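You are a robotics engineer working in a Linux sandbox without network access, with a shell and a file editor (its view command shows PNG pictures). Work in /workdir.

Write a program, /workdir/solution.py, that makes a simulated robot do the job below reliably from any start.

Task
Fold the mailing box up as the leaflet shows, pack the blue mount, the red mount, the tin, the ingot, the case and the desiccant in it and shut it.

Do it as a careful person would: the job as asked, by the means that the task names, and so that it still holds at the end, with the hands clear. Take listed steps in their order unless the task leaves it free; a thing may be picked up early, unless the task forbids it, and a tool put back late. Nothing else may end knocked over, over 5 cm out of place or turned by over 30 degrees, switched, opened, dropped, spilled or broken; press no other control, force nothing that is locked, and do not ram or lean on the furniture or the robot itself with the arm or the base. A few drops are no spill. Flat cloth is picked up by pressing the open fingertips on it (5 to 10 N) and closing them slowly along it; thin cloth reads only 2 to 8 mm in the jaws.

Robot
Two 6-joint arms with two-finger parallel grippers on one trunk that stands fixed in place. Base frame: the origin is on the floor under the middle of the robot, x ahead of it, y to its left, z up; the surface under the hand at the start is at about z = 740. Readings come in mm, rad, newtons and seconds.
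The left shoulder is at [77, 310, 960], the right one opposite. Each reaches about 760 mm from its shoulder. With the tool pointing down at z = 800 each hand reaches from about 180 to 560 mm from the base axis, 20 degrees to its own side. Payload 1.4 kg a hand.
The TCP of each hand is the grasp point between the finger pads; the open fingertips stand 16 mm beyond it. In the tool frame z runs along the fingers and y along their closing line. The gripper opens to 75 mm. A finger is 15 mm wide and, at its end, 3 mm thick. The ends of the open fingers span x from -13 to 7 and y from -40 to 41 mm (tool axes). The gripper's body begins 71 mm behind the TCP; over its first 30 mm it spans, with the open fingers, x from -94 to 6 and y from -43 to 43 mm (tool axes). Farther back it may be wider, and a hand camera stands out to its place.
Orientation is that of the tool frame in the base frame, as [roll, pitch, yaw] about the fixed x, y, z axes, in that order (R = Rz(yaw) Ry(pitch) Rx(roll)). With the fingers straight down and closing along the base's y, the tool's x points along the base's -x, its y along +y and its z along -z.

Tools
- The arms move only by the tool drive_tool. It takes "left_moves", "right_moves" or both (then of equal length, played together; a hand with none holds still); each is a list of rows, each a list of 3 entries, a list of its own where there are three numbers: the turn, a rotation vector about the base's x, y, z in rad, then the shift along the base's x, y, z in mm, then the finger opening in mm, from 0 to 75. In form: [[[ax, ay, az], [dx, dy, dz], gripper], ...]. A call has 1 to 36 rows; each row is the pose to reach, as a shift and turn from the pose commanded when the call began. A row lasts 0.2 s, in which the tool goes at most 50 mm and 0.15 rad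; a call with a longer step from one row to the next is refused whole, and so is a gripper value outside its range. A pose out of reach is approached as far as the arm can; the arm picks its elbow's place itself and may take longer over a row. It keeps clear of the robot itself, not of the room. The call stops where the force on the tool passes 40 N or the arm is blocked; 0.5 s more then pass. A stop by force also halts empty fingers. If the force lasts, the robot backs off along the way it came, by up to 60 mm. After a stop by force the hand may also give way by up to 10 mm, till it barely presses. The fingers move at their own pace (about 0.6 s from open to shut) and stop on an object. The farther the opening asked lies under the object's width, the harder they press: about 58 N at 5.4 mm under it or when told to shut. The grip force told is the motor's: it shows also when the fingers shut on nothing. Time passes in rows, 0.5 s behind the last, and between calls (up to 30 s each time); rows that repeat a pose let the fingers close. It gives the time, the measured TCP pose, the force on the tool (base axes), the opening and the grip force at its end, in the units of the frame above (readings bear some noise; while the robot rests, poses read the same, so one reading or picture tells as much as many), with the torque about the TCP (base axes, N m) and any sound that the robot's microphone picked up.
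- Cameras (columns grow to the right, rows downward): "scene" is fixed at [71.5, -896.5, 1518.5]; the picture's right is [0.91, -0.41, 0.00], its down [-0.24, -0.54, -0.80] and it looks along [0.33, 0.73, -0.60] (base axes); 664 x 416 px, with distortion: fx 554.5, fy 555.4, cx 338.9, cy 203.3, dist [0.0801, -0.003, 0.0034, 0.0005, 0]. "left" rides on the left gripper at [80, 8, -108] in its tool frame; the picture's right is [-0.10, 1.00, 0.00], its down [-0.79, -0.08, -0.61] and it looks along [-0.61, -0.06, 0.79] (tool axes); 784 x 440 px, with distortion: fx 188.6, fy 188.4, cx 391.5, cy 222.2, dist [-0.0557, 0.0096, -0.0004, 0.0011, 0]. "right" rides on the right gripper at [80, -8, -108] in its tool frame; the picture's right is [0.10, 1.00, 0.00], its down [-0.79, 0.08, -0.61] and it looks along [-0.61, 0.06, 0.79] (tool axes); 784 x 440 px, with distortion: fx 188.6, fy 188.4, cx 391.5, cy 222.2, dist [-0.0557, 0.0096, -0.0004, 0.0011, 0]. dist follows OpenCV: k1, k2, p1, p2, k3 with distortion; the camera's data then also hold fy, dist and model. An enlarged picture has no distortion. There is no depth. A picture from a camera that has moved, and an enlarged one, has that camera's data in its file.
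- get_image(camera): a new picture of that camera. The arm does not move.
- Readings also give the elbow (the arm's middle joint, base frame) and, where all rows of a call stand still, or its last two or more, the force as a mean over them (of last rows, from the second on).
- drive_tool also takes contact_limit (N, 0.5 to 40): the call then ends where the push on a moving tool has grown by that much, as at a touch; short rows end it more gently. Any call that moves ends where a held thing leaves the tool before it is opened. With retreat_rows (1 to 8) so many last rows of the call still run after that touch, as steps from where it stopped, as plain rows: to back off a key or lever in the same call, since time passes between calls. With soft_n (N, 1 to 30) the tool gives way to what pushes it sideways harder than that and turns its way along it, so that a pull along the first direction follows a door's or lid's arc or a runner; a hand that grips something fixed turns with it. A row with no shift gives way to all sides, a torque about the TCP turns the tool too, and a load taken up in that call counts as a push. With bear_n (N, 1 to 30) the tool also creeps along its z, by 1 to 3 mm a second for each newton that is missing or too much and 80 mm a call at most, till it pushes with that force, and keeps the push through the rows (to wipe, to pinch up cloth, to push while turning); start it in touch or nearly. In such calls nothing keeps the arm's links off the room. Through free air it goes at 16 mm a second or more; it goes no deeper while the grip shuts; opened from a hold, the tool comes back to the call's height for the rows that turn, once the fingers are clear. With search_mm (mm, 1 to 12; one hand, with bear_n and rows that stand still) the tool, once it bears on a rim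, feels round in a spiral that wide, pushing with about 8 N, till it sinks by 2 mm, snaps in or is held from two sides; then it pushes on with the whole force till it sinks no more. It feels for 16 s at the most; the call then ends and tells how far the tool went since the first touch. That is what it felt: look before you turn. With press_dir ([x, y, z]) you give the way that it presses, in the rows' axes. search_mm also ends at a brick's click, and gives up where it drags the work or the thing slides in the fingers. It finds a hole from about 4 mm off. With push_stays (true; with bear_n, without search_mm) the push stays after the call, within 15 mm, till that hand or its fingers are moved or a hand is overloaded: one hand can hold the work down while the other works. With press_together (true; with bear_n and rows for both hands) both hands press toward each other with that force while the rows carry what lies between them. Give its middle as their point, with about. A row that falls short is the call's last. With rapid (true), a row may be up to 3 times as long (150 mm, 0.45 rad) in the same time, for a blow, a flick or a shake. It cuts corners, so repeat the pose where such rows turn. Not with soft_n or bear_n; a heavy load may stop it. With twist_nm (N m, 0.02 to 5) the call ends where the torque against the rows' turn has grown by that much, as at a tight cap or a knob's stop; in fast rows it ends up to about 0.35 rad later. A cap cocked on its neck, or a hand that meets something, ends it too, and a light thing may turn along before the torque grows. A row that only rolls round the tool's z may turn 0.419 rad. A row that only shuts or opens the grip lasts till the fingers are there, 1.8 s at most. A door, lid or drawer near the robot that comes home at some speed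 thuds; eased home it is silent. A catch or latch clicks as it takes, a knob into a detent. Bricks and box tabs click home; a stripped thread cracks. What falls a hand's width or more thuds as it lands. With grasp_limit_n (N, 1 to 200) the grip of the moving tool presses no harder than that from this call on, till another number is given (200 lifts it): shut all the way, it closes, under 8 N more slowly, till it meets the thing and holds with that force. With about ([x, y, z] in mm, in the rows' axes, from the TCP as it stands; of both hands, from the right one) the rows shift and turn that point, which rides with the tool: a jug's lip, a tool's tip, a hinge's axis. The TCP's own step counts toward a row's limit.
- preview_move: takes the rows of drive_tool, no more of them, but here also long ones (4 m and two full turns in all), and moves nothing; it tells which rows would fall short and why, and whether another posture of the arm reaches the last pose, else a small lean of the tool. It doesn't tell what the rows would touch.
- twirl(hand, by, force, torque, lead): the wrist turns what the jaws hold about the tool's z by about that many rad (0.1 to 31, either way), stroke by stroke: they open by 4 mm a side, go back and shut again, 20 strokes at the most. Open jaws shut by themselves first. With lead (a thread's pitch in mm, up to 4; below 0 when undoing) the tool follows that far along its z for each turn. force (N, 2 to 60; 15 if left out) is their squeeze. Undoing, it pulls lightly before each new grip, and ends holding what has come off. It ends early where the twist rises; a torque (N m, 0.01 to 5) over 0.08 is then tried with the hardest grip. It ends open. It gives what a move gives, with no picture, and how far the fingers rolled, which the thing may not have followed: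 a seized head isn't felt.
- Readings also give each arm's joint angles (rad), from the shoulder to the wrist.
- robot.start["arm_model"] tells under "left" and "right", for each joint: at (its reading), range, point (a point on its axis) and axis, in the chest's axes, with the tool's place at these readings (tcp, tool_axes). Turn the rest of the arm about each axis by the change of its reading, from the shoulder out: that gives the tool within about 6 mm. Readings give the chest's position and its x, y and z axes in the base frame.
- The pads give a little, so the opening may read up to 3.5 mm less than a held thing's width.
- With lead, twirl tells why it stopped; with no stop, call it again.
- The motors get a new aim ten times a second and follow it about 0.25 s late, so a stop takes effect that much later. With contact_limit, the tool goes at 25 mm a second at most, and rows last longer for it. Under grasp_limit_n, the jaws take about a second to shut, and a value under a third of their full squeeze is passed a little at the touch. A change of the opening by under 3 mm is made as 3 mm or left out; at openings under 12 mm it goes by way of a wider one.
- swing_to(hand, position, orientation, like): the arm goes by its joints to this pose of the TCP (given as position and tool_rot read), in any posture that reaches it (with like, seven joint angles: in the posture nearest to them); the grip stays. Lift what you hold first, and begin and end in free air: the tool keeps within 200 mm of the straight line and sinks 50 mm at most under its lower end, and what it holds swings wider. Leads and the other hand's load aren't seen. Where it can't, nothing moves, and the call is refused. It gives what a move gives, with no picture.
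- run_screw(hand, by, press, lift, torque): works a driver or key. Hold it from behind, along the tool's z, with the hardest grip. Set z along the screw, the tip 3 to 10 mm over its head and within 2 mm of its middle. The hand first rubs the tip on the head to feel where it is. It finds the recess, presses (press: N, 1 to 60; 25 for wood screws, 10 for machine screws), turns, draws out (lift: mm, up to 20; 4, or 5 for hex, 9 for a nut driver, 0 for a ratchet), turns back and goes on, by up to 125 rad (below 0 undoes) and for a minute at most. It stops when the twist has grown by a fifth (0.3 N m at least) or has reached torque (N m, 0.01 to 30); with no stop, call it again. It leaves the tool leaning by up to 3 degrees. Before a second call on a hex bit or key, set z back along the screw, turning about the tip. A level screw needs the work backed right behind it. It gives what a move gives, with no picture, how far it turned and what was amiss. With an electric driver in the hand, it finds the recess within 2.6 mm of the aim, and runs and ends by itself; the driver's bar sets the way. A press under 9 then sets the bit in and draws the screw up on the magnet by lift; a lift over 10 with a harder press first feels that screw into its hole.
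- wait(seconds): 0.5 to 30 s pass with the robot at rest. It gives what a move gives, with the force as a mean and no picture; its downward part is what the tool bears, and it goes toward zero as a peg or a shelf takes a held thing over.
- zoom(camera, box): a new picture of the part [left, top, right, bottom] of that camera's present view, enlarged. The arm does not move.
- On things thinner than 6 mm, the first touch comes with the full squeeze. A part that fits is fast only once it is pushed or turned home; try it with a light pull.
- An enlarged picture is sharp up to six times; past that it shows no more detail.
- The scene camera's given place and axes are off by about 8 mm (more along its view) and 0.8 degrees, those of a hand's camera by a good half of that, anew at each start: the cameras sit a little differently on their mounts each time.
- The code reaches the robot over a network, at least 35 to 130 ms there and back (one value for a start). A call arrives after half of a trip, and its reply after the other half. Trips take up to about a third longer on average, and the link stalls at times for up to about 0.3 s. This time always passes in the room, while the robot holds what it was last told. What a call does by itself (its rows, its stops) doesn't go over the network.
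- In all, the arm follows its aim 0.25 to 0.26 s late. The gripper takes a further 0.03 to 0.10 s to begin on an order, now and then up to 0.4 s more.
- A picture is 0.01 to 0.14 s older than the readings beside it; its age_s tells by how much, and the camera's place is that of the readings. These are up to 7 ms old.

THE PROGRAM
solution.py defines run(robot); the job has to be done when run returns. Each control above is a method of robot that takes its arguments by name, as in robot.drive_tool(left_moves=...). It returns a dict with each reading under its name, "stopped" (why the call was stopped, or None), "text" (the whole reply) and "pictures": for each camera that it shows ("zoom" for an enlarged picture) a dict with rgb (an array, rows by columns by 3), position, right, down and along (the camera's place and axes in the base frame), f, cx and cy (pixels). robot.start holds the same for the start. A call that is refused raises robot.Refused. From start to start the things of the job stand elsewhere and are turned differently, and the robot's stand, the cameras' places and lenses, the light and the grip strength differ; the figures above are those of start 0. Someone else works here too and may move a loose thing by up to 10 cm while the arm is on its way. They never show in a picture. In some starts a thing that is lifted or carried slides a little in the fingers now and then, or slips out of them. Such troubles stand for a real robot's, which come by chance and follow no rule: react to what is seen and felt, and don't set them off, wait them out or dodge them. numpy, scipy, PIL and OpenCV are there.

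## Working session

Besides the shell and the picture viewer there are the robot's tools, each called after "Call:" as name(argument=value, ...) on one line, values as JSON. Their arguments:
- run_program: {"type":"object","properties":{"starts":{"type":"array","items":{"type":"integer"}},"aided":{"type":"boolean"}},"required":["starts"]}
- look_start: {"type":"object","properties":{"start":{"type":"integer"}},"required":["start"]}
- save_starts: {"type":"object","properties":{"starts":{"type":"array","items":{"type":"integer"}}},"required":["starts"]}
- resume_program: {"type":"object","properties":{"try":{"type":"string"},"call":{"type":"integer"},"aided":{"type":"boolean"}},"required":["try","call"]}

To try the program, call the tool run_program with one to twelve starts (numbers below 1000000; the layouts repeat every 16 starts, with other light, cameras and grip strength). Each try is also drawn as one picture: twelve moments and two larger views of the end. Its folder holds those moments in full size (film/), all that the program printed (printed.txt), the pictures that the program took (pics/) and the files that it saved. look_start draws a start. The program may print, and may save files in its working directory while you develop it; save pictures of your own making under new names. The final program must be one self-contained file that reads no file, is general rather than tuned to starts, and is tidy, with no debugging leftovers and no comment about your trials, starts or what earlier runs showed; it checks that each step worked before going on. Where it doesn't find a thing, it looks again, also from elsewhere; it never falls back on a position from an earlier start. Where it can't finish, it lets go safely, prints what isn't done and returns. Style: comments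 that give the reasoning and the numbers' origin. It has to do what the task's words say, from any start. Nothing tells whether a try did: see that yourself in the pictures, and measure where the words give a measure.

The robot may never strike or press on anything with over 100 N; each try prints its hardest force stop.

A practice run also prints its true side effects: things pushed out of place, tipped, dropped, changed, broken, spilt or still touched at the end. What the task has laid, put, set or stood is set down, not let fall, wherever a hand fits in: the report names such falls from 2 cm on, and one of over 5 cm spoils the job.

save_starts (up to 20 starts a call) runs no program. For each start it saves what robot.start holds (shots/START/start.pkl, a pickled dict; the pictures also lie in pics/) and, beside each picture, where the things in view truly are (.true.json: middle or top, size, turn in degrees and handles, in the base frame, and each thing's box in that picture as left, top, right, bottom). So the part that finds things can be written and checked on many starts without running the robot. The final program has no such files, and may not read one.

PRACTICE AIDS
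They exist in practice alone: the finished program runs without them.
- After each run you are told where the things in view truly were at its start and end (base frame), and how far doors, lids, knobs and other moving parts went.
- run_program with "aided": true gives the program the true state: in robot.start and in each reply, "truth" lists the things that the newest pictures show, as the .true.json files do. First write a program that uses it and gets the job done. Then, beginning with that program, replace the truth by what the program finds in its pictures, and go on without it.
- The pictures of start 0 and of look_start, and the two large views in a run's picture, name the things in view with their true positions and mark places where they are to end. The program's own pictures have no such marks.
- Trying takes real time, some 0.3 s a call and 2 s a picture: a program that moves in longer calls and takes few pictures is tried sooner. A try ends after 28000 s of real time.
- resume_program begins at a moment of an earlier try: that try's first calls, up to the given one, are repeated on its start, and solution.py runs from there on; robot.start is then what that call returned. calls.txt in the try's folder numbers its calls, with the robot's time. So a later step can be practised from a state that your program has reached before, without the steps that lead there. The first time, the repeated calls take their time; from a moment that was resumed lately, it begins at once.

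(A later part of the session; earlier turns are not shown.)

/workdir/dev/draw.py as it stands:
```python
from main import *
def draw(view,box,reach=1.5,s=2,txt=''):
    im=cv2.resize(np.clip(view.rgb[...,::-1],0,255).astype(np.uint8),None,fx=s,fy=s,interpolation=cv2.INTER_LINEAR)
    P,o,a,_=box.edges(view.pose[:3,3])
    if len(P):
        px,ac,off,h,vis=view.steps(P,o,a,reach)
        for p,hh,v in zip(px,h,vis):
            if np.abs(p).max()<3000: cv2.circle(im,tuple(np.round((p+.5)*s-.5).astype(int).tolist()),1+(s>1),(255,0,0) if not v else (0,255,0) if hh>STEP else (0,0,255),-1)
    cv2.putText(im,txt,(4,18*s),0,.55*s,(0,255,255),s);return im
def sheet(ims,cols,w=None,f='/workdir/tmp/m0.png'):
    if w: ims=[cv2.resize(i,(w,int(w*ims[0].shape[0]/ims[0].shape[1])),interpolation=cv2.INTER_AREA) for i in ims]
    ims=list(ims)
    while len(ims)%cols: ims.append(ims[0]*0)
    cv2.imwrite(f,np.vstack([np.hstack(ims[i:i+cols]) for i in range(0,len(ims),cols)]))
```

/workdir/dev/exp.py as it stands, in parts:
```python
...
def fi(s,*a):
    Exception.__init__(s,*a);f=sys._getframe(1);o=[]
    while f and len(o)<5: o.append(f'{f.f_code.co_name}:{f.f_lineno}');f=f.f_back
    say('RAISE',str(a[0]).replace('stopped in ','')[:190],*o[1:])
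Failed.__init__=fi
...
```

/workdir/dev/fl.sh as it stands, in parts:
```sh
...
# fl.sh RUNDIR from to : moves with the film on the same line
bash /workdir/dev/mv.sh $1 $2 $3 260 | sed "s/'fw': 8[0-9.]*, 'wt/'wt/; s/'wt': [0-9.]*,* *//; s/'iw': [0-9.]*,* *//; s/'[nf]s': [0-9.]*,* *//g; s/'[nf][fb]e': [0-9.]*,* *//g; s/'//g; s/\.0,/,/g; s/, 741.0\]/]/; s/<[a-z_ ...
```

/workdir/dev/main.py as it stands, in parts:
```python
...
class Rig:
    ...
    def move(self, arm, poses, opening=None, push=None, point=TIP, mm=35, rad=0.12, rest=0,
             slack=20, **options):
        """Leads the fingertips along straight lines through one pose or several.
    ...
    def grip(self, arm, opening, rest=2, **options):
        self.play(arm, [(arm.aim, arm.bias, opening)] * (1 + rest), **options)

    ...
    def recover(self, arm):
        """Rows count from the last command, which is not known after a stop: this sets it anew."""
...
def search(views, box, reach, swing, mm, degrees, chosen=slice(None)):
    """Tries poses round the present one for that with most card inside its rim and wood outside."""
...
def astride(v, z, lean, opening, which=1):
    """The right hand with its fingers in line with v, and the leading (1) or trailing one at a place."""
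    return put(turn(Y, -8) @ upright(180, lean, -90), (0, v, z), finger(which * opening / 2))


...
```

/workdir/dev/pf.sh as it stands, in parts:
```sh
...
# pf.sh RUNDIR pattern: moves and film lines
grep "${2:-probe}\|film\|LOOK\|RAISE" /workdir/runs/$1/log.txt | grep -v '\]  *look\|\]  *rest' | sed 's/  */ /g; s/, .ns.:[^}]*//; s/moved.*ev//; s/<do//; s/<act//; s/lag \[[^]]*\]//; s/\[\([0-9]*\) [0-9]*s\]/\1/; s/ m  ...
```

```bash
cd /workdir && for s in 164 170; do grep "seat_tabs\|roll_front_wall:16[78]\|unhold:15[0-9]*<act\|press_wall" runs/102_start$s/log.txt | grep -v RAISE | awk -F'[][ ]' '$2+0>340' | sed 's/  */ /g; s/ m [0-9]* / /; s/stopped in //; s/(right hand): the held thing left the tool; the commanded pose is now the measured one/LEFT/; s/stops so far.*//; s/<act//; s/lag \[[^]]*\]//' | cut -c1-130 | head -${n:-46}; echo; done
```

```text
[351 607s] unhold:1533 r tip [ 55.8 -169.6 28. ]  o 0.0 g 41.3 F [10.2, 2.4, -4.6] 
[371 654s] unhold:1533 r tip [ -61.8 -168.1 31.1]  o 0.0 g 39.6 F [3.6, 1.2, -3.6] 
[418 740s] roll_front_wall:1677 r tip [ -4.9 -82. 2.3]  o 8.4 g 49.3 F [3.4, 4.0, 3.9] 
[419 742s] roll_front_wall:1678 r tip [ -2.8 -84.3 14.5]  o 26.6 g 0.1 F [-3.9, -4.7, -1.1] 
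[420 743s] seat_tabs:1690 r tip [ -3.4 -82.9 24.4]  o 14.4 g 0.0 F [0.9, 0.4, -1.7] 
[421 745s] seat_tabs:1691 r tip [ -3.5 -81.3 23.7]  o 8.7 g 58.0 F [-0.9, 0.0, 1.1] row 3 LEFT stopped in row 3 (right hand): the 
[422 746s] seat_tabs:1690 r tip [ -2.1 -83.6 25.8]  o 13.7 g 0.1 F [-2.3, -1.3, -0.3] 
[423 748s] seat_tabs:1691 r tip [ -2.4 -83.9 25.8]  o 8.7 g 58.5 F [-2.5, -1.3, -0.8] row 3 LEFT stopped in row 3 (right hand): th
[424 749s] seat_tabs:1690 r tip [ -1.8 -83.2 27.4]  o 13.7 g 0.1 F [2.1, 0.8, -0.6] 
[425 750s] seat_tabs:1691 r tip [ -1.8 -83.2 27.4]  o 8.7 g 57.9 F [0.0, -0.7, -0.5] row 3 LEFT stopped in row 3 (right hand): the
[426 752s] seat_tabs:1690 r tip [ -1.8 -83.2 27.4]  o 13.7 g 0.0 F [-1.0, 0.0, -0.5] 
[427 753s] seat_tabs:1691 r tip [ -1.8 -83.2 27.4]  o 8.7 g 57.9 F [1.2, 2.1, -0.8] row 3 LEFT stopped in row 3 (right hand): the 
[428 755s] seat_tabs:1690 r tip [ -1.2 -82.6 27.6]  o 13.7 g 0.1 F [-0.4, 0.8, -0.4] 
[429 756s] seat_tabs:1691 r tip [ -1.7 -83.1 26.9]  o 8.7 g 58.0 F [0.2, -0.4, 0.2] row 3 LEFT stopped in row 3 (right hand): the 
[430 758s] seat_tabs:1690 r tip [ -1.2 -82.6 29. ]  o 13.7 g 0.0 F [1.8, 1.9, 0.0] 
[431 759s] seat_tabs:1691 r tip [ -1.5 -83.5 28.7]  o 8.7 g 57.8 F [0.8, 0.9, -1.3] row 3 LEFT stopped in row 3 (right hand): the 
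[432 761s] seat_tabs:1690 r tip [ -1.3 -83.3 28.7]  o 13.7 g 0.0 F [0.5, 1.7, 0.1] 
[433 762s] seat_tabs:1691 r tip [ -1.3 -83.3 29.9]  o 8.7 g 58.5 F [-1.0, -0.6, 0.0] row 3 LEFT stopped in row 3 (right hand): the
[434 764s] seat_tabs:1690 r tip [ -1.2 -83.2 27.9]  o 13.7 g 0.0 F [2.2, 2.0, -0.9] 
[435 766s] seat_tabs:1691 r tip [ -1.6 -83.7 29. ]  o 8.7 g 58.0 F [0.3, 0.1, -0.3] row 3 LEFT stopped in row 3 (right hand): the 
[436 767s] seat_tabs:1690 r tip [ -1. -83. 29.1]  o 13.7 g 0.0 F [0.7, 0.6, -0.5] 
[437 768s] seat_tabs:1691 r tip [ -1.4 -83.4 30.9]  o 8.7 g 57.7 F [-0.8, -3.2, -0.5] row 3 LEFT stopped in row 3 (right hand): th
[438 770s] seat_tabs:1690 r tip [ -0.5 -82.5 29.6]  o 13.7 g 0.1 F [1.8, 1.8, -0.4] 
[439 771s] seat_tabs:1691 r tip [ -1. -83. 29.9]  o 8.7 g 58.2 F [1.8, 1.8, 0.0] row 3 LEFT stopped in row 3 (right hand): the hel
[440 772s] seat_tabs:1690 r tip [ -1. -83. 29.9]  o 13.7 g 0.0 F [-1.6, -2.0, -0.4] 
[441 774s] seat_tabs:1691 r tip [ -0.5 -82.9 30. ]  o 8.7 g 58.4 F [1.5, 0.3, 0.1] row 3 LEFT stopped in row 3 (right hand): the h
[442 776s] seat_tabs:1690 r tip [ -0.7 -82.8 30.1]  o 13.7 g 0.0 F [-0.2, -0.6, 0.0] 
[443 777s] seat_tabs:1691 r tip [ -0.7 -82.7 30.1]  o 8.7 g 58.3 F [-0.1, -0.5, -1.1] row 3 LEFT stopped in row 3 (right hand): th
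[444 779s] seat_tabs:1699 r tip [ -0.6 -82.6 30.5]  o 24.7 g 0.0 F [-1.4, -2.4, -0.5] 
[445 780s] seat_tabs:1700 r tip [ -1.3 -83.7 76.8]  o 24.7 g 0.0 F [-1.7, -2.1, -2.6] 
[446 781s] unhold:1533 l tip [ 8.2 30.9 86.2]  o 0.0 g 43.8 F [-4.0, 0.5, -2.0] 
[463 810s] rest:915<press_wall_top l tip [-64.2 328.4 207. ]  o 74.9 g 0.0 F [0.6, -0.5, -1.5] 
[464 814s] press_wall_top:1707 r tip [ 0.4 -83.5 81. ]  o 50.2 g 0.1 F [3.7, 3.6, 0.7] 
[465 815s] press_wall_top:1707 r tip [ 1.5 -82.1 66. ]  o 50.2 g 0.0 F [3.6, 4.2, 1.0] 
[466 819s] press_wall_top:1708 r tip [ -4.9 -83.5 48.2]  o 49.8 g 0.1 F [1.0, 0.5, 18.3] heard: click, click
[467 820s] press_wall_top:1709 r tip [ -1.9 -84.3 79.1]  o 50.2 g 0.0 F [-7.1, -9.5, -2.2] 

[350 611s] roll_front_wall:1677 r tip [ -4.3 -81.7 2.1]  o 8.4 g 50.6 F [3.9, 2.1, 5.1] 
[351 613s] roll_front_wall:1678 r tip [ -2.1 -83.5 13.9]  o 26.4 g 0.0 F [-1.5, -1.3, -2.7] 
[352 614s] seat_tabs:1690 r tip [ -2.6 -82.2 24. ]  o 14.4 g 0.0 F [0.3, -1.0, -1.6] 
[353 615s] seat_tabs:1691 r tip [ -1.7 -80.8 24.9]  o 9.9 g 2.9 F [1.8, 2.0, 0.4] row 3 LEFT stopped in row 3 (right hand): the he
[354 617s] seat_tabs:1690 r tip [ -1.1 -81.2 26.5]  o 14.2 g 3.2 F [3.4, 2.3, 0.5] 
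[355 618s] seat_tabs:1691 r tip [ -2.2 -82.6 27.5]  o 8.4 g 59.2 F [-1.9, -0.3, -0.3] row 3 LEFT stopped in row 3 (right hand): th
[356 619s] seat_tabs:1690 r tip [ -2. -82.4 27.2]  o 12.8 g 4.0 F [2.4, 1.3, 0.4] 
[357 621s] seat_tabs:1691 r tip [ -1.6 -81.6 28.1]  o 10.5 g 17.7 F [2.8, 2.0, -0.1] 
[358 624s] seat_tabs:1695 r tip [ -2.3 -82.8 24.8]  o 9.4 g 11.4 F [0.9, 1.5, 8.3] 
[359 626s] seat_tabs:1695 r tip [ -2.3 -83.1 24.3]  o 9.4 g 11.3 F [-0.8, -2.0, 11.4] 
[360 628s] seat_tabs:1695 r tip [ -2.7 -83.5 22.9]  o 9.4 g 11.7 F [2.1, 1.7, 15.4] 
[361 630s] seat_tabs:1695 r tip [ -3.5 -84.4 19.9]  o 9.4 g 11.5 F [1.3, 1.7, 18.8] 
[362 633s] seat_tabs:1696 r tip [ -1.3 -82.2 25.3]  o 9.4 g 11.7 F [9.5, 8.1, 1.3] 
[363 634s] seat_tabs:1690 r tip [ -1.7 -82.3 26.7]  o 12.4 g 3.2 F [-2.1, -2.4, -1.0] 
[364 637s] seat_tabs:1691 r tip [ -1.7 -83.5 28.6]  o 8.5 g 58.9 F [1.0, 1.0, 0.0] row 3 LEFT stopped in row 3 (right hand): the h
[365 638s] seat_tabs:1690 r tip [ -1.4 -82.2 29.9]  o 12.8 g 3.3 F [1.1, 0.5, 0.2] 
[366 640s] seat_tabs:1691 r tip [ -0.9 -81.5 31.1]  o 8.5 g 58.7 F [1.1, 0.1, -0.7] row 3 LEFT stopped in row 3 (right hand): the 
[367 642s] seat_tabs:1690 r tip [ 0.3 -80.4 31.9]  o 13.0 g 4.0 F [1.4, 2.1, -0.4] 
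[368 643s] seat_tabs:1691 r tip [ -0.1 -79.8 31.8]  o 10.3 g 24.0 F [2.1, 1.8, 0.2] 
[369 644s] seat_tabs:1696 r tip [ 0.6 -79.7 31.8]  o 10.0 g 22.1 F [-8.6, -7.6, 0.7] 
[370 645s] seat_tabs:1690 r tip [ 1.5 -80.1 32.7]  o 14.4 g 2.6 F [-0.3, 0.0, 0.2] 
[371 647s] seat_tabs:1691 r tip [ 1.4 -79.6 32.7]  o 10.3 g 19.8 F [0.0, 0.9, 1.5] 
[372 648s] seat_tabs:1696 r tip [ 1.7 -79.5 33.7]  o 10.7 g 9.6 F [2.8, 2.8, 0.5] row 1 LEFT stopped in row 1 (right hand): the he
[373 650s] seat_tabs:1690 r tip [ 2.1 -80.4 33. ]  o 14.1 g 3.1 F [-1.6, -0.6, 0.7] 
[374 652s] seat_tabs:1691 r tip [ 2.2 -78.5 34. ]  o 11.2 g 9.6 F [-0.2, 0.5, -0.4] row 3 LEFT stopped in row 3 (right hand): the 
[375 653s] seat_tabs:1690 r tip [ 3.2 -79.3 34.1]  o 12.3 g 3.7 F [2.1, 2.5, 1.0] 
[376 655s] seat_tabs:1691 r tip [ 3.2 -79.2 34.1]  o 11.1 g 15.3 F [2.7, 2.2, 1.1] 
[377 658s] seat_tabs:1695 r tip [ 2. -80.5 31.2]  o 10.9 g 14.3 F [-2.2, -1.8, 9.8] 
[378 660s] seat_tabs:1695 r tip [ 2.1 -80.4 31. ]  o 10.9 g 14.2 F [-0.2, -0.4, 13.3] 
[379 662s] seat_tabs:1695 r tip [ 1.7 -81.2 29.4]  o 10.9 g 13.9 F [1.5, 2.3, 17.0] 
[380 664s] seat_tabs:1695 r tip [ 1.2 -81.2 28.1]  o 10.9 g 14.2 F [-1.6, -1.9, 21.9] 
[381 668s] seat_tabs:1696 r tip [ 3.5 -78.5 34.3]  o 8.4 g 58.7 F [-1.2, -0.4, -0.5] row 10 LEFT stopped in row 10 (right hand): t
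[382 669s] seat_tabs:1690 r tip [ 3.2 -79.7 33.4]  o 12.9 g 4.2 F [1.4, 1.0, 1.5] 
[383 670s] seat_tabs:1691 r tip [ 2.7 -80.1 32.9]  o 10.9 g 6.5 F [2.1, 1.7, 1.7] 
[384 674s] seat_tabs:1695 r tip [ 2.2 -81.1 30.3]  o 10.9 g 7.0 F [1.1, -0.1, 10.3] 
[385 676s] seat_tabs:1695 r tip [ 2. -81.3 28.8]  o 10.9 g 7.8 F [-2.6, -0.4, 12.3] 
[386 678s] seat_tabs:1695 r tip [ 1.6 -81.3 25.3]  o 11.2 g 8.9 F [1.5, 1.7, 15.8] 
[387 680s] seat_tabs:1695 r tip [ 0.4 -81.4 20.4]  o 11.5 g 10.4 F [-1.3, 1.0, 18.4] 
[388 683s] seat_tabs:1696 r tip [ 2.9 -78.8 25.1]  o 11.5 g 10.3 F [10.1, 8.5, 1.5] 
[389 684s] seat_tabs:1690 r tip [ 1.7 -80. 25.6]  o 12.6 g 4.2 F [1.2, 1.9, -0.6] 
[390 686s] seat_tabs:1691 r tip [ 1.7 -79.9 27.4]  o 11.2 g 11.6 F [2.8, 2.4, -1.2] 
[391 688s] seat_tabs:1695 r tip [ 0.4 -81.7 23.4]  o 11.1 g 10.7 F [-2.1, -1.8, 7.4] 
[392 691s] seat_tabs:1695 r tip [ 0.3 -81.8 22. ]  o 11.1 g 10.9 F [0.0, 1.0, 11.8] 
[393 693s] seat_tabs:1695 r tip [ -0. -82.1 20.7]  o 10.9 g 10.6 F [0.2, 0.1, 14.9] 
[394 695s] seat_tabs:1695 r tip [ -0.5 -82.6 19.3]  o 11.1 g 10.4 F [1.0, 2.5, 18.6] 
[395 698s] seat_tabs:1696 r tip [ 1.1 -80.1 23.9]  o 10.8 g 8.9 F [-4.6, -3.7, 1.2] 
```

```bash
cd /workdir && for r in runs/098* runs/102*; do echo -n "$(basename $r): "; grep "seat_tabs\|press_wall_top" $r/log.txt | grep -v "RAISE\|rest:" | python3 -c "
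import sys,re
o=[]
for l in sys.stdin:
    m=re.search(r'(seat_tabs|press_wall_top):(\d+).*tip \[(.*?)\].* o ([\d.]+) g ([\d.]+) F \[(.*?)\]',l)
    F=float(m[6].split(',')[2]);w=float(m[4]);g=float(m[5])
    t=''
    if m[1][0]=='p': t='P' if F>10 else ''
    elif w<12.2: t=f'{w:.1f}/{g:.0f}'+(f'v{F:.0f}' if F>5 else '')
    if 'left the tool' in l: t+='L'
    if 'click' in l: t+='*'*l.count('click')
    if t: o.append(t)
print(' '.join(o)[:420])"; done
```

```text
098_start112: 8.7/32 8.7/32 8.7/32v8 8.7/32v10 8.7/32v15 8.7/32v20 8.7/32 8.7/38 8.7/38 8.7/38v8 8.7/38v12 8.7/39v16 8.7/38v21 8.7/38 9.0/21 9.0/21 9.0/21v9 9.0/21v12 9.0/22v17 9.0/22v21 9.0/22 9.0/20 9.0/20 9.0/20v10 9.0/20v13 9.0/20v19 9.3/20v23 9.3/20 9.3/16 9.3/9 9.3/9v10** 9.3/9
098_start114: 8.8/23 8.8/22 8.8/23v7 8.8/22v10 8.8/23v15 8.8/23v19 8.8/22 8.8/23 8.8/24 8.8/23v7 8.8/23v12 8.8/23v15 8.8/24v19 8.8/24 8.8/23 8.8/24 8.8/24v7 8.8/24v10 8.8/23v15 8.8/23v18 8.8/23 8.8/23 8.8/23 8.8/23v8 8.8/23v11 9.0/23v16 9.0/23v21 9.0/23 8.8/24 8.8/24 8.8/25v8 9.0/25v12 9.0/25v14 9.0/24v19 9.0/25 9.0/23 9.0/24 9.0/24v8 9.0/24v11 9.0/24v14 9.0/24v20 9.0/24 9.2/21 9.2/20 9.2/20v8 9.2/21v13 9.2/21v16 9.2/20v21 9.2/21 
098_start117: 9.1/21 9.1/21 9.1/21v9 9.1/21v12 9.1/21v15 9.1/21v18 9.1/21 9.1/24** 9.1/24 9.1/24
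098_start118: 9.0/17 9.3/8 9.3/8v8 9.3/9v11** 9.3/8
098_start120: 9.0/17 9.3/8 9.3/7v8** 9.3/7
098_start131: 9.4/19 9.4/20 9.4/8v7 9.4/8v11** 9.4/9
098_start141: 8.7/19 8.7/19 8.7/19v8 8.7/18v12 9.1/19v14 9.1/20v20 9.1/20 9.1/21 9.5/7 9.5/7v8** 9.5/7
098_start143: 8.8/37 8.8/37 8.8/37v7 8.8/38v11 8.8/38v14 8.8/38v19 8.8/38 8.8/38 8.8/38 8.8/38v8 8.8/38v12 8.8/39v14** 8.8/38
098_start147: 8.6/37 8.6/37 8.6/38v9 8.6/37v11 8.6/37v16 8.6/37v20 8.6/38 8.9/20 8.9/20 8.9/20v9 8.9/20v12 8.9/20v16 9.1/21v20 9.1/22**
098_start151: 9.0/34 9.0/35 9.0/34v8 9.0/34v12 9.0/34v16 9.0/34v21 9.0/34 9.0/34 9.0/34 9.0/34v9 9.0/34v12 9.0/34v17 9.0/34v20 9.0/34 9.2/18** 9.2/18 9.2/18
102_start161: 9.4/6 9.4/6v7** 9.4/6
102_start162: 9.6/6 9.6/6v8** 9.6/6
102_start164: 8.7/58L 8.7/58L 8.7/58L 8.7/58L 8.7/58L 8.7/58L 8.7/58L 8.7/58L 8.7/58L 8.7/58L 8.7/58L 8.7/58L P**
102_start165: 8.8/50L 8.8/50L 8.8/50L 8.8/50L 8.8/50L 8.8/50L**
102_start167: 8.6/54L 11.4/10L 9.5/5 9.5/5v7 9.5/4v8** 9.5/4
102_start169: 9.6/11 9.6/10v7 9.6/11v11 9.6/11v15 9.2/9v13** 9.2/9
102_start170: 9.9/3L 8.4/59L 10.5/18 9.4/11v8 9.4/11v11 9.4/12v15 9.4/12v19 9.4/12 8.5/59L 8.5/59L 10.3/24 10.0/22 10.3/20 10.7/10L 11.2/10L 11.1/15 10.9/14v10 10.9/14v13 10.9/14v17 10.9/14v22 8.4/59L 10.9/6 10.9/7v10 10.9/8v12 11.2/9v16 11.5/10v18 11.5/10 11.2/12 11.1/11v7 11.1/11v12 10.9/11v15 11.1/10v19 10.8/9 9.9/9L 10.0/3L 9.6/8 9.6/8v8 9.6/8v12 9.6/8v14 9.3/7v12** 9.3/7
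102_start171: 9.5/10 9.5/9v7 9.5/10v10 9.5/10v14 9.7/11v17 9.4/9 9.5/6 9.5/5v7** 9.5/6
102_start172: 8.6/58L 8.6/58L 8.6/59L 8.6/59L 8.6/60L 8.7/59L 8.6/59L 8.6/58L 8.6/60L 8.6/59L 8.6/59L 8.7/59L P**
102_start174: 9.7/8 9.7/8v8 9.7/8v10 10.1/8v11 9.7/9 9.7/10 9.4/10v7 9.4/10v11 9.4/8v10** 9.4/8
```

```bash
cd /workdir && grep -n "^41[89]\|^420" runs/102_start164/calls.txt; grep -n "^35[012] " runs/102_start170/calls.txt; cat > dev/cfg.py <<'E'
FILM=[]
TOL=8
NEXT='end'
CAMS=[]
CK='102_start164/ck_fold_front_wall'
import numpy as np,contextlib
def steps(m,S,first):
    def probe(job):
        from main import astride,Failed,Z
        rig,arm=job.rig,job.right
        rig.recover(arm)
        start=astride(-83,30,0,0)
        rig.move(arm,start,25,mm=8)
        for name,ask,lim in (('A',8.7,200),('C',0,7),('C',0,5),('D',8.7,12),('C',0,9),('A',8.7,200),('A',9.3,200),('C',0,7),('D',8,7),('E',6,7)):
            L=''
            try: rig.grip(arm,ask,3,grasp_limit_n=lim)
            except Failed: L='L'
            m.say('VAR',name,ask,lim,arm.width,arm.squeeze,L)
            rig.grip(arm,25,grasp_limit_n=200)
    return [probe]
E
```

```text
418:418 740.3 s drive_tool
419:419 742.0 s drive_tool
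420:420 743.0 s drive_tool
350:350 611.0 s drive_tool
351:351 612.6 s drive_tool
352:352 613.7 s drive_tool
```

Call:
resume_program(try="102_start164", call=419, aided=true)

```text
start 164: the program ran to its end; ended at 782 s after 23 calls; force stops 0; side effects: none; picture: runs/103_start164/film.png
truly, at the start (base frame, mm): mailing box middle [419.0, 184.0, 741.0], turned -2.0 degrees; blue mount middle [461.0, -146.0, 749.0], turned 166.0 degrees; mailing box inside top [419.0, 186.0, 743.0], turned -2.0 degrees; red mount middle [288.0, -197.0, 749.0], turned -21.0 degrees; tin middle [325.0, -74.0, 750.0], turned -45.0 degrees; ingot middle [354.0, -286.0, 748.0], turned 109.0 degrees; case middle [405.0, -58.0, 749.0], turned 0.0 degrees; desiccant middle [558.0, -107.0, 751.0], turned -88.0 degrees; mailing box left front ear middle [295.0, 76.0, 741.0], turned to -0.0 degrees (shut 90.0, open 0.0); mailing box left side middle [299.0, 189.0, 741.0], turned to 0.0 degrees (shut 90.0, open 0.0); mailing box front wall middle [415.0, 74.0, 741.0], turned to -0.0 degrees (shut 90.0, open 0.0); mailing box wall top middle [415.0, 46.0, 741.0], turned to -0.0 degrees (shut 90.0, open 0.0); mailing box inner wall middle [414.0, 20.0, 741.0], turned to 0.0 degrees (shut 90.0, open 0.0); mailing box left back ear middle [303.0, 299.0, 741.0], turned to 0.0 degrees (shut 90.0, open 0.0); mailing box back wall middle [423.0, 295.0, 741.0], turned to -0.0 degrees (shut 90.0, open 0.0); mailing box right front ear middle [536.0, 68.0, 741.0], turned to -0.0 degrees (shut 90.0, open 0.0)
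truly, at the end (base frame, mm): mailing box middle [399.0, 130.0, 742.0], turned 1.0 degrees; blue mount middle [461.0, -146.0, 749.0], turned 166.0 degrees; mailing box inside top [399.0, 132.0, 743.0], turned 1.0 degrees; red mount middle [288.0, -197.0, 749.0], turned -21.0 degrees; tin middle [367.0, -147.0, 750.0], turned -65.0 degrees; ingot middle [354.0, -286.0, 748.0], turned 109.0 degrees; case middle [427.0, -231.0, 749.0], turned 12.0 degrees; desiccant middle [504.0, -307.0, 751.0], turned 134.0 degrees; mailing box wall top middle [400.0, 46.0, 790.0], turned to 79.8 degrees (shut 90.0, open 0.0); mailing box inner wall middle [400.0, 50.0, 767.0], turned to 99.2 degrees (shut 90.0, open 0.0); mailing box front wall middle [401.0, 43.0, 766.0], turned to 89.5 degrees (shut 90.0, open 0.0); mailing box back wall middle [398.0, 241.0, 742.0], turned to -0.2 degrees (shut 90.0, open 0.0); mailing box left front ear middle [333.0, 46.0, 766.0], turned to 89.6 degrees (shut 90.0, open 0.0); mailing box right front ear middle [468.0, 47.0, 766.0], turned to 89.6 degrees (shut 90.0, open 0.0); mailing box left back ear middle [296.0, 238.0, 765.0], turned to -10.3 degrees (shut 90.0, open 0.0); mailing box right back ear middle [501.0, 241.0, 765.0], turned to -11.8 degrees (shut 90.0, open 0.0)
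truly, parts that move: mailing box left front ear turns from 90 (shut) to 0 (open) degrees: -0 at the start, -24.4 to 145 on the way, 89.6 at the end; mailing box left side turns from 90 (shut) to 0 (open) degrees: 0 at the start, 0 to 146.6 on the way, 88.6 at the end; mailing box front wall turns from 90 (shut) to 0 (open) degrees: -0 at the start, -0.9 to 90.7 on the way, 89.5 at the end; mailing box wall top turns from 90 (shut) to 0 (open) degrees: -0 at the start, -0.1 to 97.7 on the way, 79.8 at the end; mailing box inner wall turns from 90 (shut) to 0 (open) degrees: 0 at the start, 0 to 109.4 on the way, 99.2 at the end; mailing box left back ear turns from 90 (shut) to 0 (open) degrees: 0 at the start, -24.8 to 0.3 on the way, -10.3 at the end; mailing box back wall turns from 90 (shut) to 0 (open) degrees: -0 at the start, -1.9 to 0.2 on the way, -0.2 at the end; mailing box right front ear turns from 90 (shut) to 0 (open) degrees: -0 at the start, -27.2 to 146.2 on the way, 89.6 at the end
```

```bash
cd /workdir && grep "VAR\|click\|FAIL" runs/103_start164/log.txt | cut -c1-200; grep "probe" runs/103_start164/log.txt | head -4 | cut -c1-200
```

```text
[407 747s] VAR A 8.7 200 8.7 57.5 L
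[409 751s] VAR C 0 7 9.1 9.0 
[411 755s] VAR C 0 5 9.5 6.3 
[413 759s] VAR D 8.7 12 8.7 57.6 L
[415 762s] VAR C 0 9 8.7 30.9 
[417 766s] VAR A 8.7 200 9.1 8.7 
[419 769s] VAR A 9.3 200 9.5 5.3 
[421 773s] VAR C 0 7 8.7 36.7 
[423 776s] VAR D 8 7 9.1 9.4 
[425 780s] VAR E 6 7 9.9 5.9 
[404 743s] STEP probe cpu 1
[406 745s]     probe:13<do r tip [ -1.5 -85.5  23.5] lag [-1.5 -2.5 -6.5] o 26.6 g 0.1 F [-4.7, -5.0, -1.2] m 32 
[407 747s]     probe:16<do r tip [ -1.  -82.2  23.1] lag [-1.   0.8 -6.8] o 8.7 g 57.5 F [-1.5, -1.7, -0.2] m 33 stopped in row 4 (right hand): the held thing left the tool; the commanded pose is now 
[407 747s] RAISE row 4 (right hand): the held thing left the tool; the commanded pose is now the measured one play:307 grip:358 probe:16 do:1953
```

```bash
cd /workdir && grep -n "heard" runs/103_start164/full.txt | head; grep -n "LOOK" runs/102_start164/log.txt | awk -F'[][ ]' '$2+0>440 && $2+0<490' | cut -c1-250; grep -n "LOOK" runs/102_start172/log.txt | awk -F'[][ ]' '$2+0>400 && $2+0<450' | cut -c1-250;  grep -n "LOOK" runs/102_start170/log.txt | awk -F'[][ ]' '$2+0>400 && $2+0<470' | cut -c1-250
```

```text
357:[462 805s] LOOK look:942<repeat True [396.8 119.8   0.2] moved [ 0.6 -1.6 -0.1] err [-2.2 -9.2 -0.8] ev [759.9 817. ] {'front wall': (90, 89.5)} 1.1s
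368:[480 844s] LOOK look:942<repeat True [397.1 119.3   0.2] moved [ 0.3 -0.6 -0. ] err [-1.9 -9.7 -0.8] ev [808.1 849. ] {'front wall': (90, 89.5)} 1.1s
320:[422 704s] LOOK look:942<repeat True [395.3 123.4   0.9] moved [-0.4 -1.6  0.2] err [-12.7  -3.6  -0.1] ev [701.1 764. ] {'front wall': (89, 89.6), 'wall top': (81, 77.0), 'inner wall': (99, 102.0)} 1.1s
331:[440 741s] LOOK look:942<repeat True [395.4 123.    0.9] moved [ 0.1 -0.4  0. ] err [-12.6  -4.   -0.1] ev [732.5 791. ] {'front wall': (89, 89.5)} 1.1s
319:[416 728s] LOOK look:942<repeat True [395.6 112.4   0.6] moved [ 0.8 -9.   0.2] err [-10.4   0.4  -0.4] ev [752.3 813. ] {'front wall': (54, 52.1), 'wall top': (81, 53.3), 'inner wall': (99, 62.9), 'near front ear': (90, 85.2), 'far front ear': (
324:[428 745s] LOOK look:942<curl True [396.1 112.3   0.7] moved [ 0.5 -0.1  0.1] err [-9.9  0.3 -0.3] ev [739.4 808. ] {'front wall': (53, 52.1), 'wall top': (80, 53.3), 'inner wall': (99, 62.9), 'near front ear': (90, 85.2), 'far front ear': (90, 8
357:[467 822s] LOOK look:942<repeat True [392.4 103.2   1. ] moved [-3.7 -9.1  0.4] err [-8.6  0.2  0. ] ev [845.7 947. ] {'front wall': (86, 89.5)} 1.0s
```

```bash
cd /workdir && ls && wc -l src/*.py && cat dev/cfg.py && cat tmp/cfg_all.py && cat dev/exp.py
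```

```text
dev
old
pics
runs
shots
solution.py
src
start0
tmp
  394 src/a_core.py
  142 src/b_box.py
  158 src/c_sight.py
  136 src/d_things.py
  243 src/e_job.py
  254 src/f_carry.py
  236 src/g_fold.py
  364 src/h_steps.py
   30 src/z_run.py
 1957 total
FILM=[]
TOL=8
NEXT='end'
CAMS=[]
CK='102_start164/ck_fold_front_wall'
import numpy as np,contextlib
def steps(m,S,first):
    def probe(job):
        from main import astride,Failed,Z
        rig,arm=job.rig,job.right
        rig.recover(arm)
        start=astride(-83,30,0,0)
        rig.move(arm,start,25,mm=8)
        for name,ask,lim in (('A',8.7,200),('C',0,7),('C',0,5),('D',8.7,12),('C',0,9),('A',8.7,200),('A',9.3,200),('C',0,7),('D',8,7),('E',6,7)):
            L=''
            try: rig.grip(arm,ask,3,grasp_limit_n=lim)
            except Failed: L='L'
            m.say('VAR',name,ask,lim,arm.width,arm.squeeze,L)
            rig.grip(arm,25,grasp_limit_n=200)
    return [probe]
FILM=[]
TOL=8
NEXT='end'
CAMS=[]
def steps(m,S,first): return S[first:]
"""dev harness: logs, checkpoints, truth comparison"""
import sys,os,glob,pickle,time,traceback,inspect
import main
from main import *
from draw import draw
np.set_printoptions(precision=1,suppress=True,linewidth=200)
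import cfg
LOG=open('log.txt','w');FULL=open('full.txt','w');N=[0];T={};NOW={};TM=[0]
def say(*a): print(f'[{N[0]} {TM[0]:.0f}s]',*a,file=LOG,flush=True)
main.say=say
def who():
    f=sys._getframe(2);o=[]
    while f and len(o)<2:
        if f.f_code.co_filename.endswith(('main.py','cfg.py')) and f.f_code.co_name not in('call','play','move','swing','grip','steer','view','wait','travel','approach','rise','clamp','<listcomp>'): o.append(f.f_code.co_name+(f':{f.f_lineno}' if not o else ''))
        f=f.f_back
    return '<'.join(o)
TRUE={n:'mailing box '+n.replace('near','left').replace('far','right').replace('wing','lid wing').replace('flap','lid flap') for n in HINGES}
_call=Rig.call
def call(s,name,**k):
    try: r=_call(s,name,**k)
    except Failed: N[0]+=1;raise
    print(N[0]+1,name,np.round(s.left.command[:3,3],1),np.round(s.right.command[:3,3],1),np.degrees(s.left.aim+s.left.bias),r['text'] if name!='get_image' else '',file=FULL,flush=True);N[0]+=1;TM[0]=r.get('t',TM[0])
    if 'truth' in r and r.get('pictures'):
        for t in r['truth']: T[t['name']]=t;NOW[t['name']]=t
    if name=='drive_tool':
        a=s.left if 'left_moves' in k else s.right
        ex=[l for l in r['text'].split('\n') if not l.startswith(('t:','left_','right_','chest','left joints','right joints'))]
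        say('   ',who(),a.name[0],'tip',s.tip(a),'lag',s.tip(a)-apply(inv(s.frame)@a.pose(a.aim),TIP),'o',a.width,'g',r[a.name+'_grip_force'],'F',r[a.name+'_contact_force'],'m',round(a.margin(a.joints)),r['stopped'] or '',*[e[:200] for e in ex])
        if cfg.FILM and any(w in who() for w in cfg.FILM): film(s)
    return r
Rig.call=call
SC={}
main.film=lambda s: film(s)
def film(s,p=(0,0,20),w=110):
    if not SC: return
    v=SC['v'];c=v.project(apply(s.frame,p)[None])[0][0];c=np.clip(c,[w,w*.62],[663-w,415-w*.62])
    r=s.robot.zoom(camera='scene',box=[int(x) for x in(c[0]-w,c[1]-w*.62,c[0]+w,c[1]+w*.62)]);N[0]+=1
    t={t['name']:t for t in r.get('truth',[])}
    for c in getattr(cfg,'CAMS',[]):
        t.update({t['name']:t for t in s.robot.get_image(camera=c).get('truth',[])});N[0]+=1
    b=t.get('mailing box',{})
    say('      film',{''.join(w[0] for w in n.split()):t[m]['now'] for n,m in TRUE.items() if m in t and abs(t[m]['now'])>1},b.get('centre'),b.get('yaw'))
_track=main.track
def track(views,box,hinges):
    d=pickle.dumps(([(v.picture,v.pose) for v in views],box.pose,dict(box.angles),hinges,dict(NOW)))
    t0=time.process_time();p0=box.place;ok=_track(views,box,hinges);b=NOW.get('mailing box')
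    err={n:(round(box.angles[n]),NOW[m]['now']) for n,m in TRUE.items() if m in NOW and (n in hinges or abs(box.angles[n]-NOW[m]['now'])>3)}
    e=box.place-[*b['centre'][:2],b['yaw']] if b else np.zeros(3)
    say('LOOK',who(),ok,box.place,'moved',box.place-p0,'err',e,'ev',np.array(evidence(views,box)),err or {n:round(box.angles[n]) for n in hinges},f'{time.process_time()-t0:.1f}s')
    os.makedirs('looks',exist_ok=True);open(f'looks/{N[0]:04d}.pkl','wb').write(d);NOW.clear()
    return ok
main.track=track
_vi=View.__init__
def vi(s,p,pose): _vi(s,p,pose);s.picture=p
View.__init__=vi
def wrapf(name,after):
    f=getattr(main,name)
    def g(*a,**k):
        r=f(*a,**k);after(r,*a,**k);return r
    setattr(main,name,g)
wrapf('fit_arm',lambda r,arm,box,s,d,n,f=None: f is not None and say('FIT',arm.name,r,arm.errors,box.place))
wrapf('measure_room',lambda r,job,v: say('ROOM',job.far,job.leaflet_end,job.offset))
def itemerr(job): return [(i.name[:4],i.pose[:2,3]-T[i.name]['centre'][:2] if i.name in T else i.pose[:2,3],*([] if i.round or i.name not in T else [round(wrap(heading(i.pose[:3,0])-T[i.name]['yaw'],180))])) for i in job.items if i.pose is not None]
wrapf('survey',lambda r,job: say('SURVEY',*itemerr(job)))
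wrapf('spy',lambda r,job,item,t: say('SPY',r,[e for e in itemerr(job) if e[0]==item.name[:4]]))
wrapf('transfer',lambda r,job,item,g: say('TRANSFER',item.name,r,item.pose[:3,3]))
_m=Item.match
def match(s,views,x,y,floor=0.):
    r=_m(s,views,x,y,floor)
    if floor: say('PLACED',s.name,r[0][:2,3]-(x,y),round(r[1],2))
    return r
Item.match=match
_lg=Job.let_go
def lg(s): say('LETGO');film(s.rig);_lg(s)
Job.let_go=lg
wrapf('fork',lambda r,job,n,*a: say('FORK',n,round(job.box.angles[n])))
def fi(s,*a):
    Exception.__init__(s,*a);f=sys._getframe(1);o=[]
    while f and len(o)<5: o.append(f'{f.f_code.co_name}:{f.f_lineno}');f=f.f_back
    say('RAISE',str(a[0]).replace('stopped in ','')[:190],*o[1:])
Failed.__init__=fi
Arm.unsure=False
def key(r): return f"{r['t']:.1f}_{r['left_position'][0]:.0f}_{r['right_position'][1]:.0f}"
def run(robot):
    first=0
    if robot.start['t']==0:
        job=Job(robot);p=robot.start['pictures']['scene'];SC['v']=View(p,camera_pose(p));SC['v'].picture=None
    else:
        c=[pickle.load(open(f,'rb')) for f in (glob.glob('/workdir/runs/'+cfg.CK+'*') if getattr(cfg,'CK',None) else [f for f in glob.glob('/workdir/runs/*/ck_*.pkl') if abs(float(f.split('_')[-1][:-4])-robot.start['t'])<cfg.TOL])]
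        d=min(c,key=lambda d:np.abs(d[0].left.reading[:3,3]-robot.start['left_position']).sum()+np.abs(d[0].right.reading[:3,3]-robot.start['right_position']).sum()+abs(d[5]-robot.start['t']))
        job,name,N[0],sc,t,TM[0]=d;SC.update(sc);T.update(t);job.rig.robot=robot;first=[s.__name__ for s in STEPS].index(name) if name!='end' else len(STEPS)
        for it,new in zip(job.items,make_items()): it.slot=new.slot;it.drawn=False;job.misses=[]
        if getattr(cfg,'CK',None) and abs(TM[0]-robot.start['t'])>8:
            r=job.rig.call('wait',seconds=.5)
            for a in (job.left,job.right): a.bias=np.zeros(6);a.opening=a.width;a.give_in()
    steps=cfg.steps(main,STEPS,first)
    try:
        for i,step in enumerate(steps+[None]):
            name=step.__name__ if step else (STEPS[STEPS.index(steps[-1])+1].__name__ if steps[-1] in STEPS[:-1] else cfg.NEXT)
            job.rig.robot=None;pickle.dump((job,name,N[0],SC,T,TM[0]),open(f'ck_{name}_{N[0]}_{TM[0]:.1f}.pkl','wb'));job.rig.robot=robot
            say('STEP',name,f'cpu {time.process_time():.0f}')
            if step: do(job,step)
        say('DONE')
    except Exception as e:
        say('FAILED',repr(e),*traceback.format_tb(e.__traceback__)[-4:] if not isinstance(e,Failed) else [f.name+':'+str(f.lineno) for f in traceback.extract_tb(e.__traceback__)]);film(job.rig)
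```

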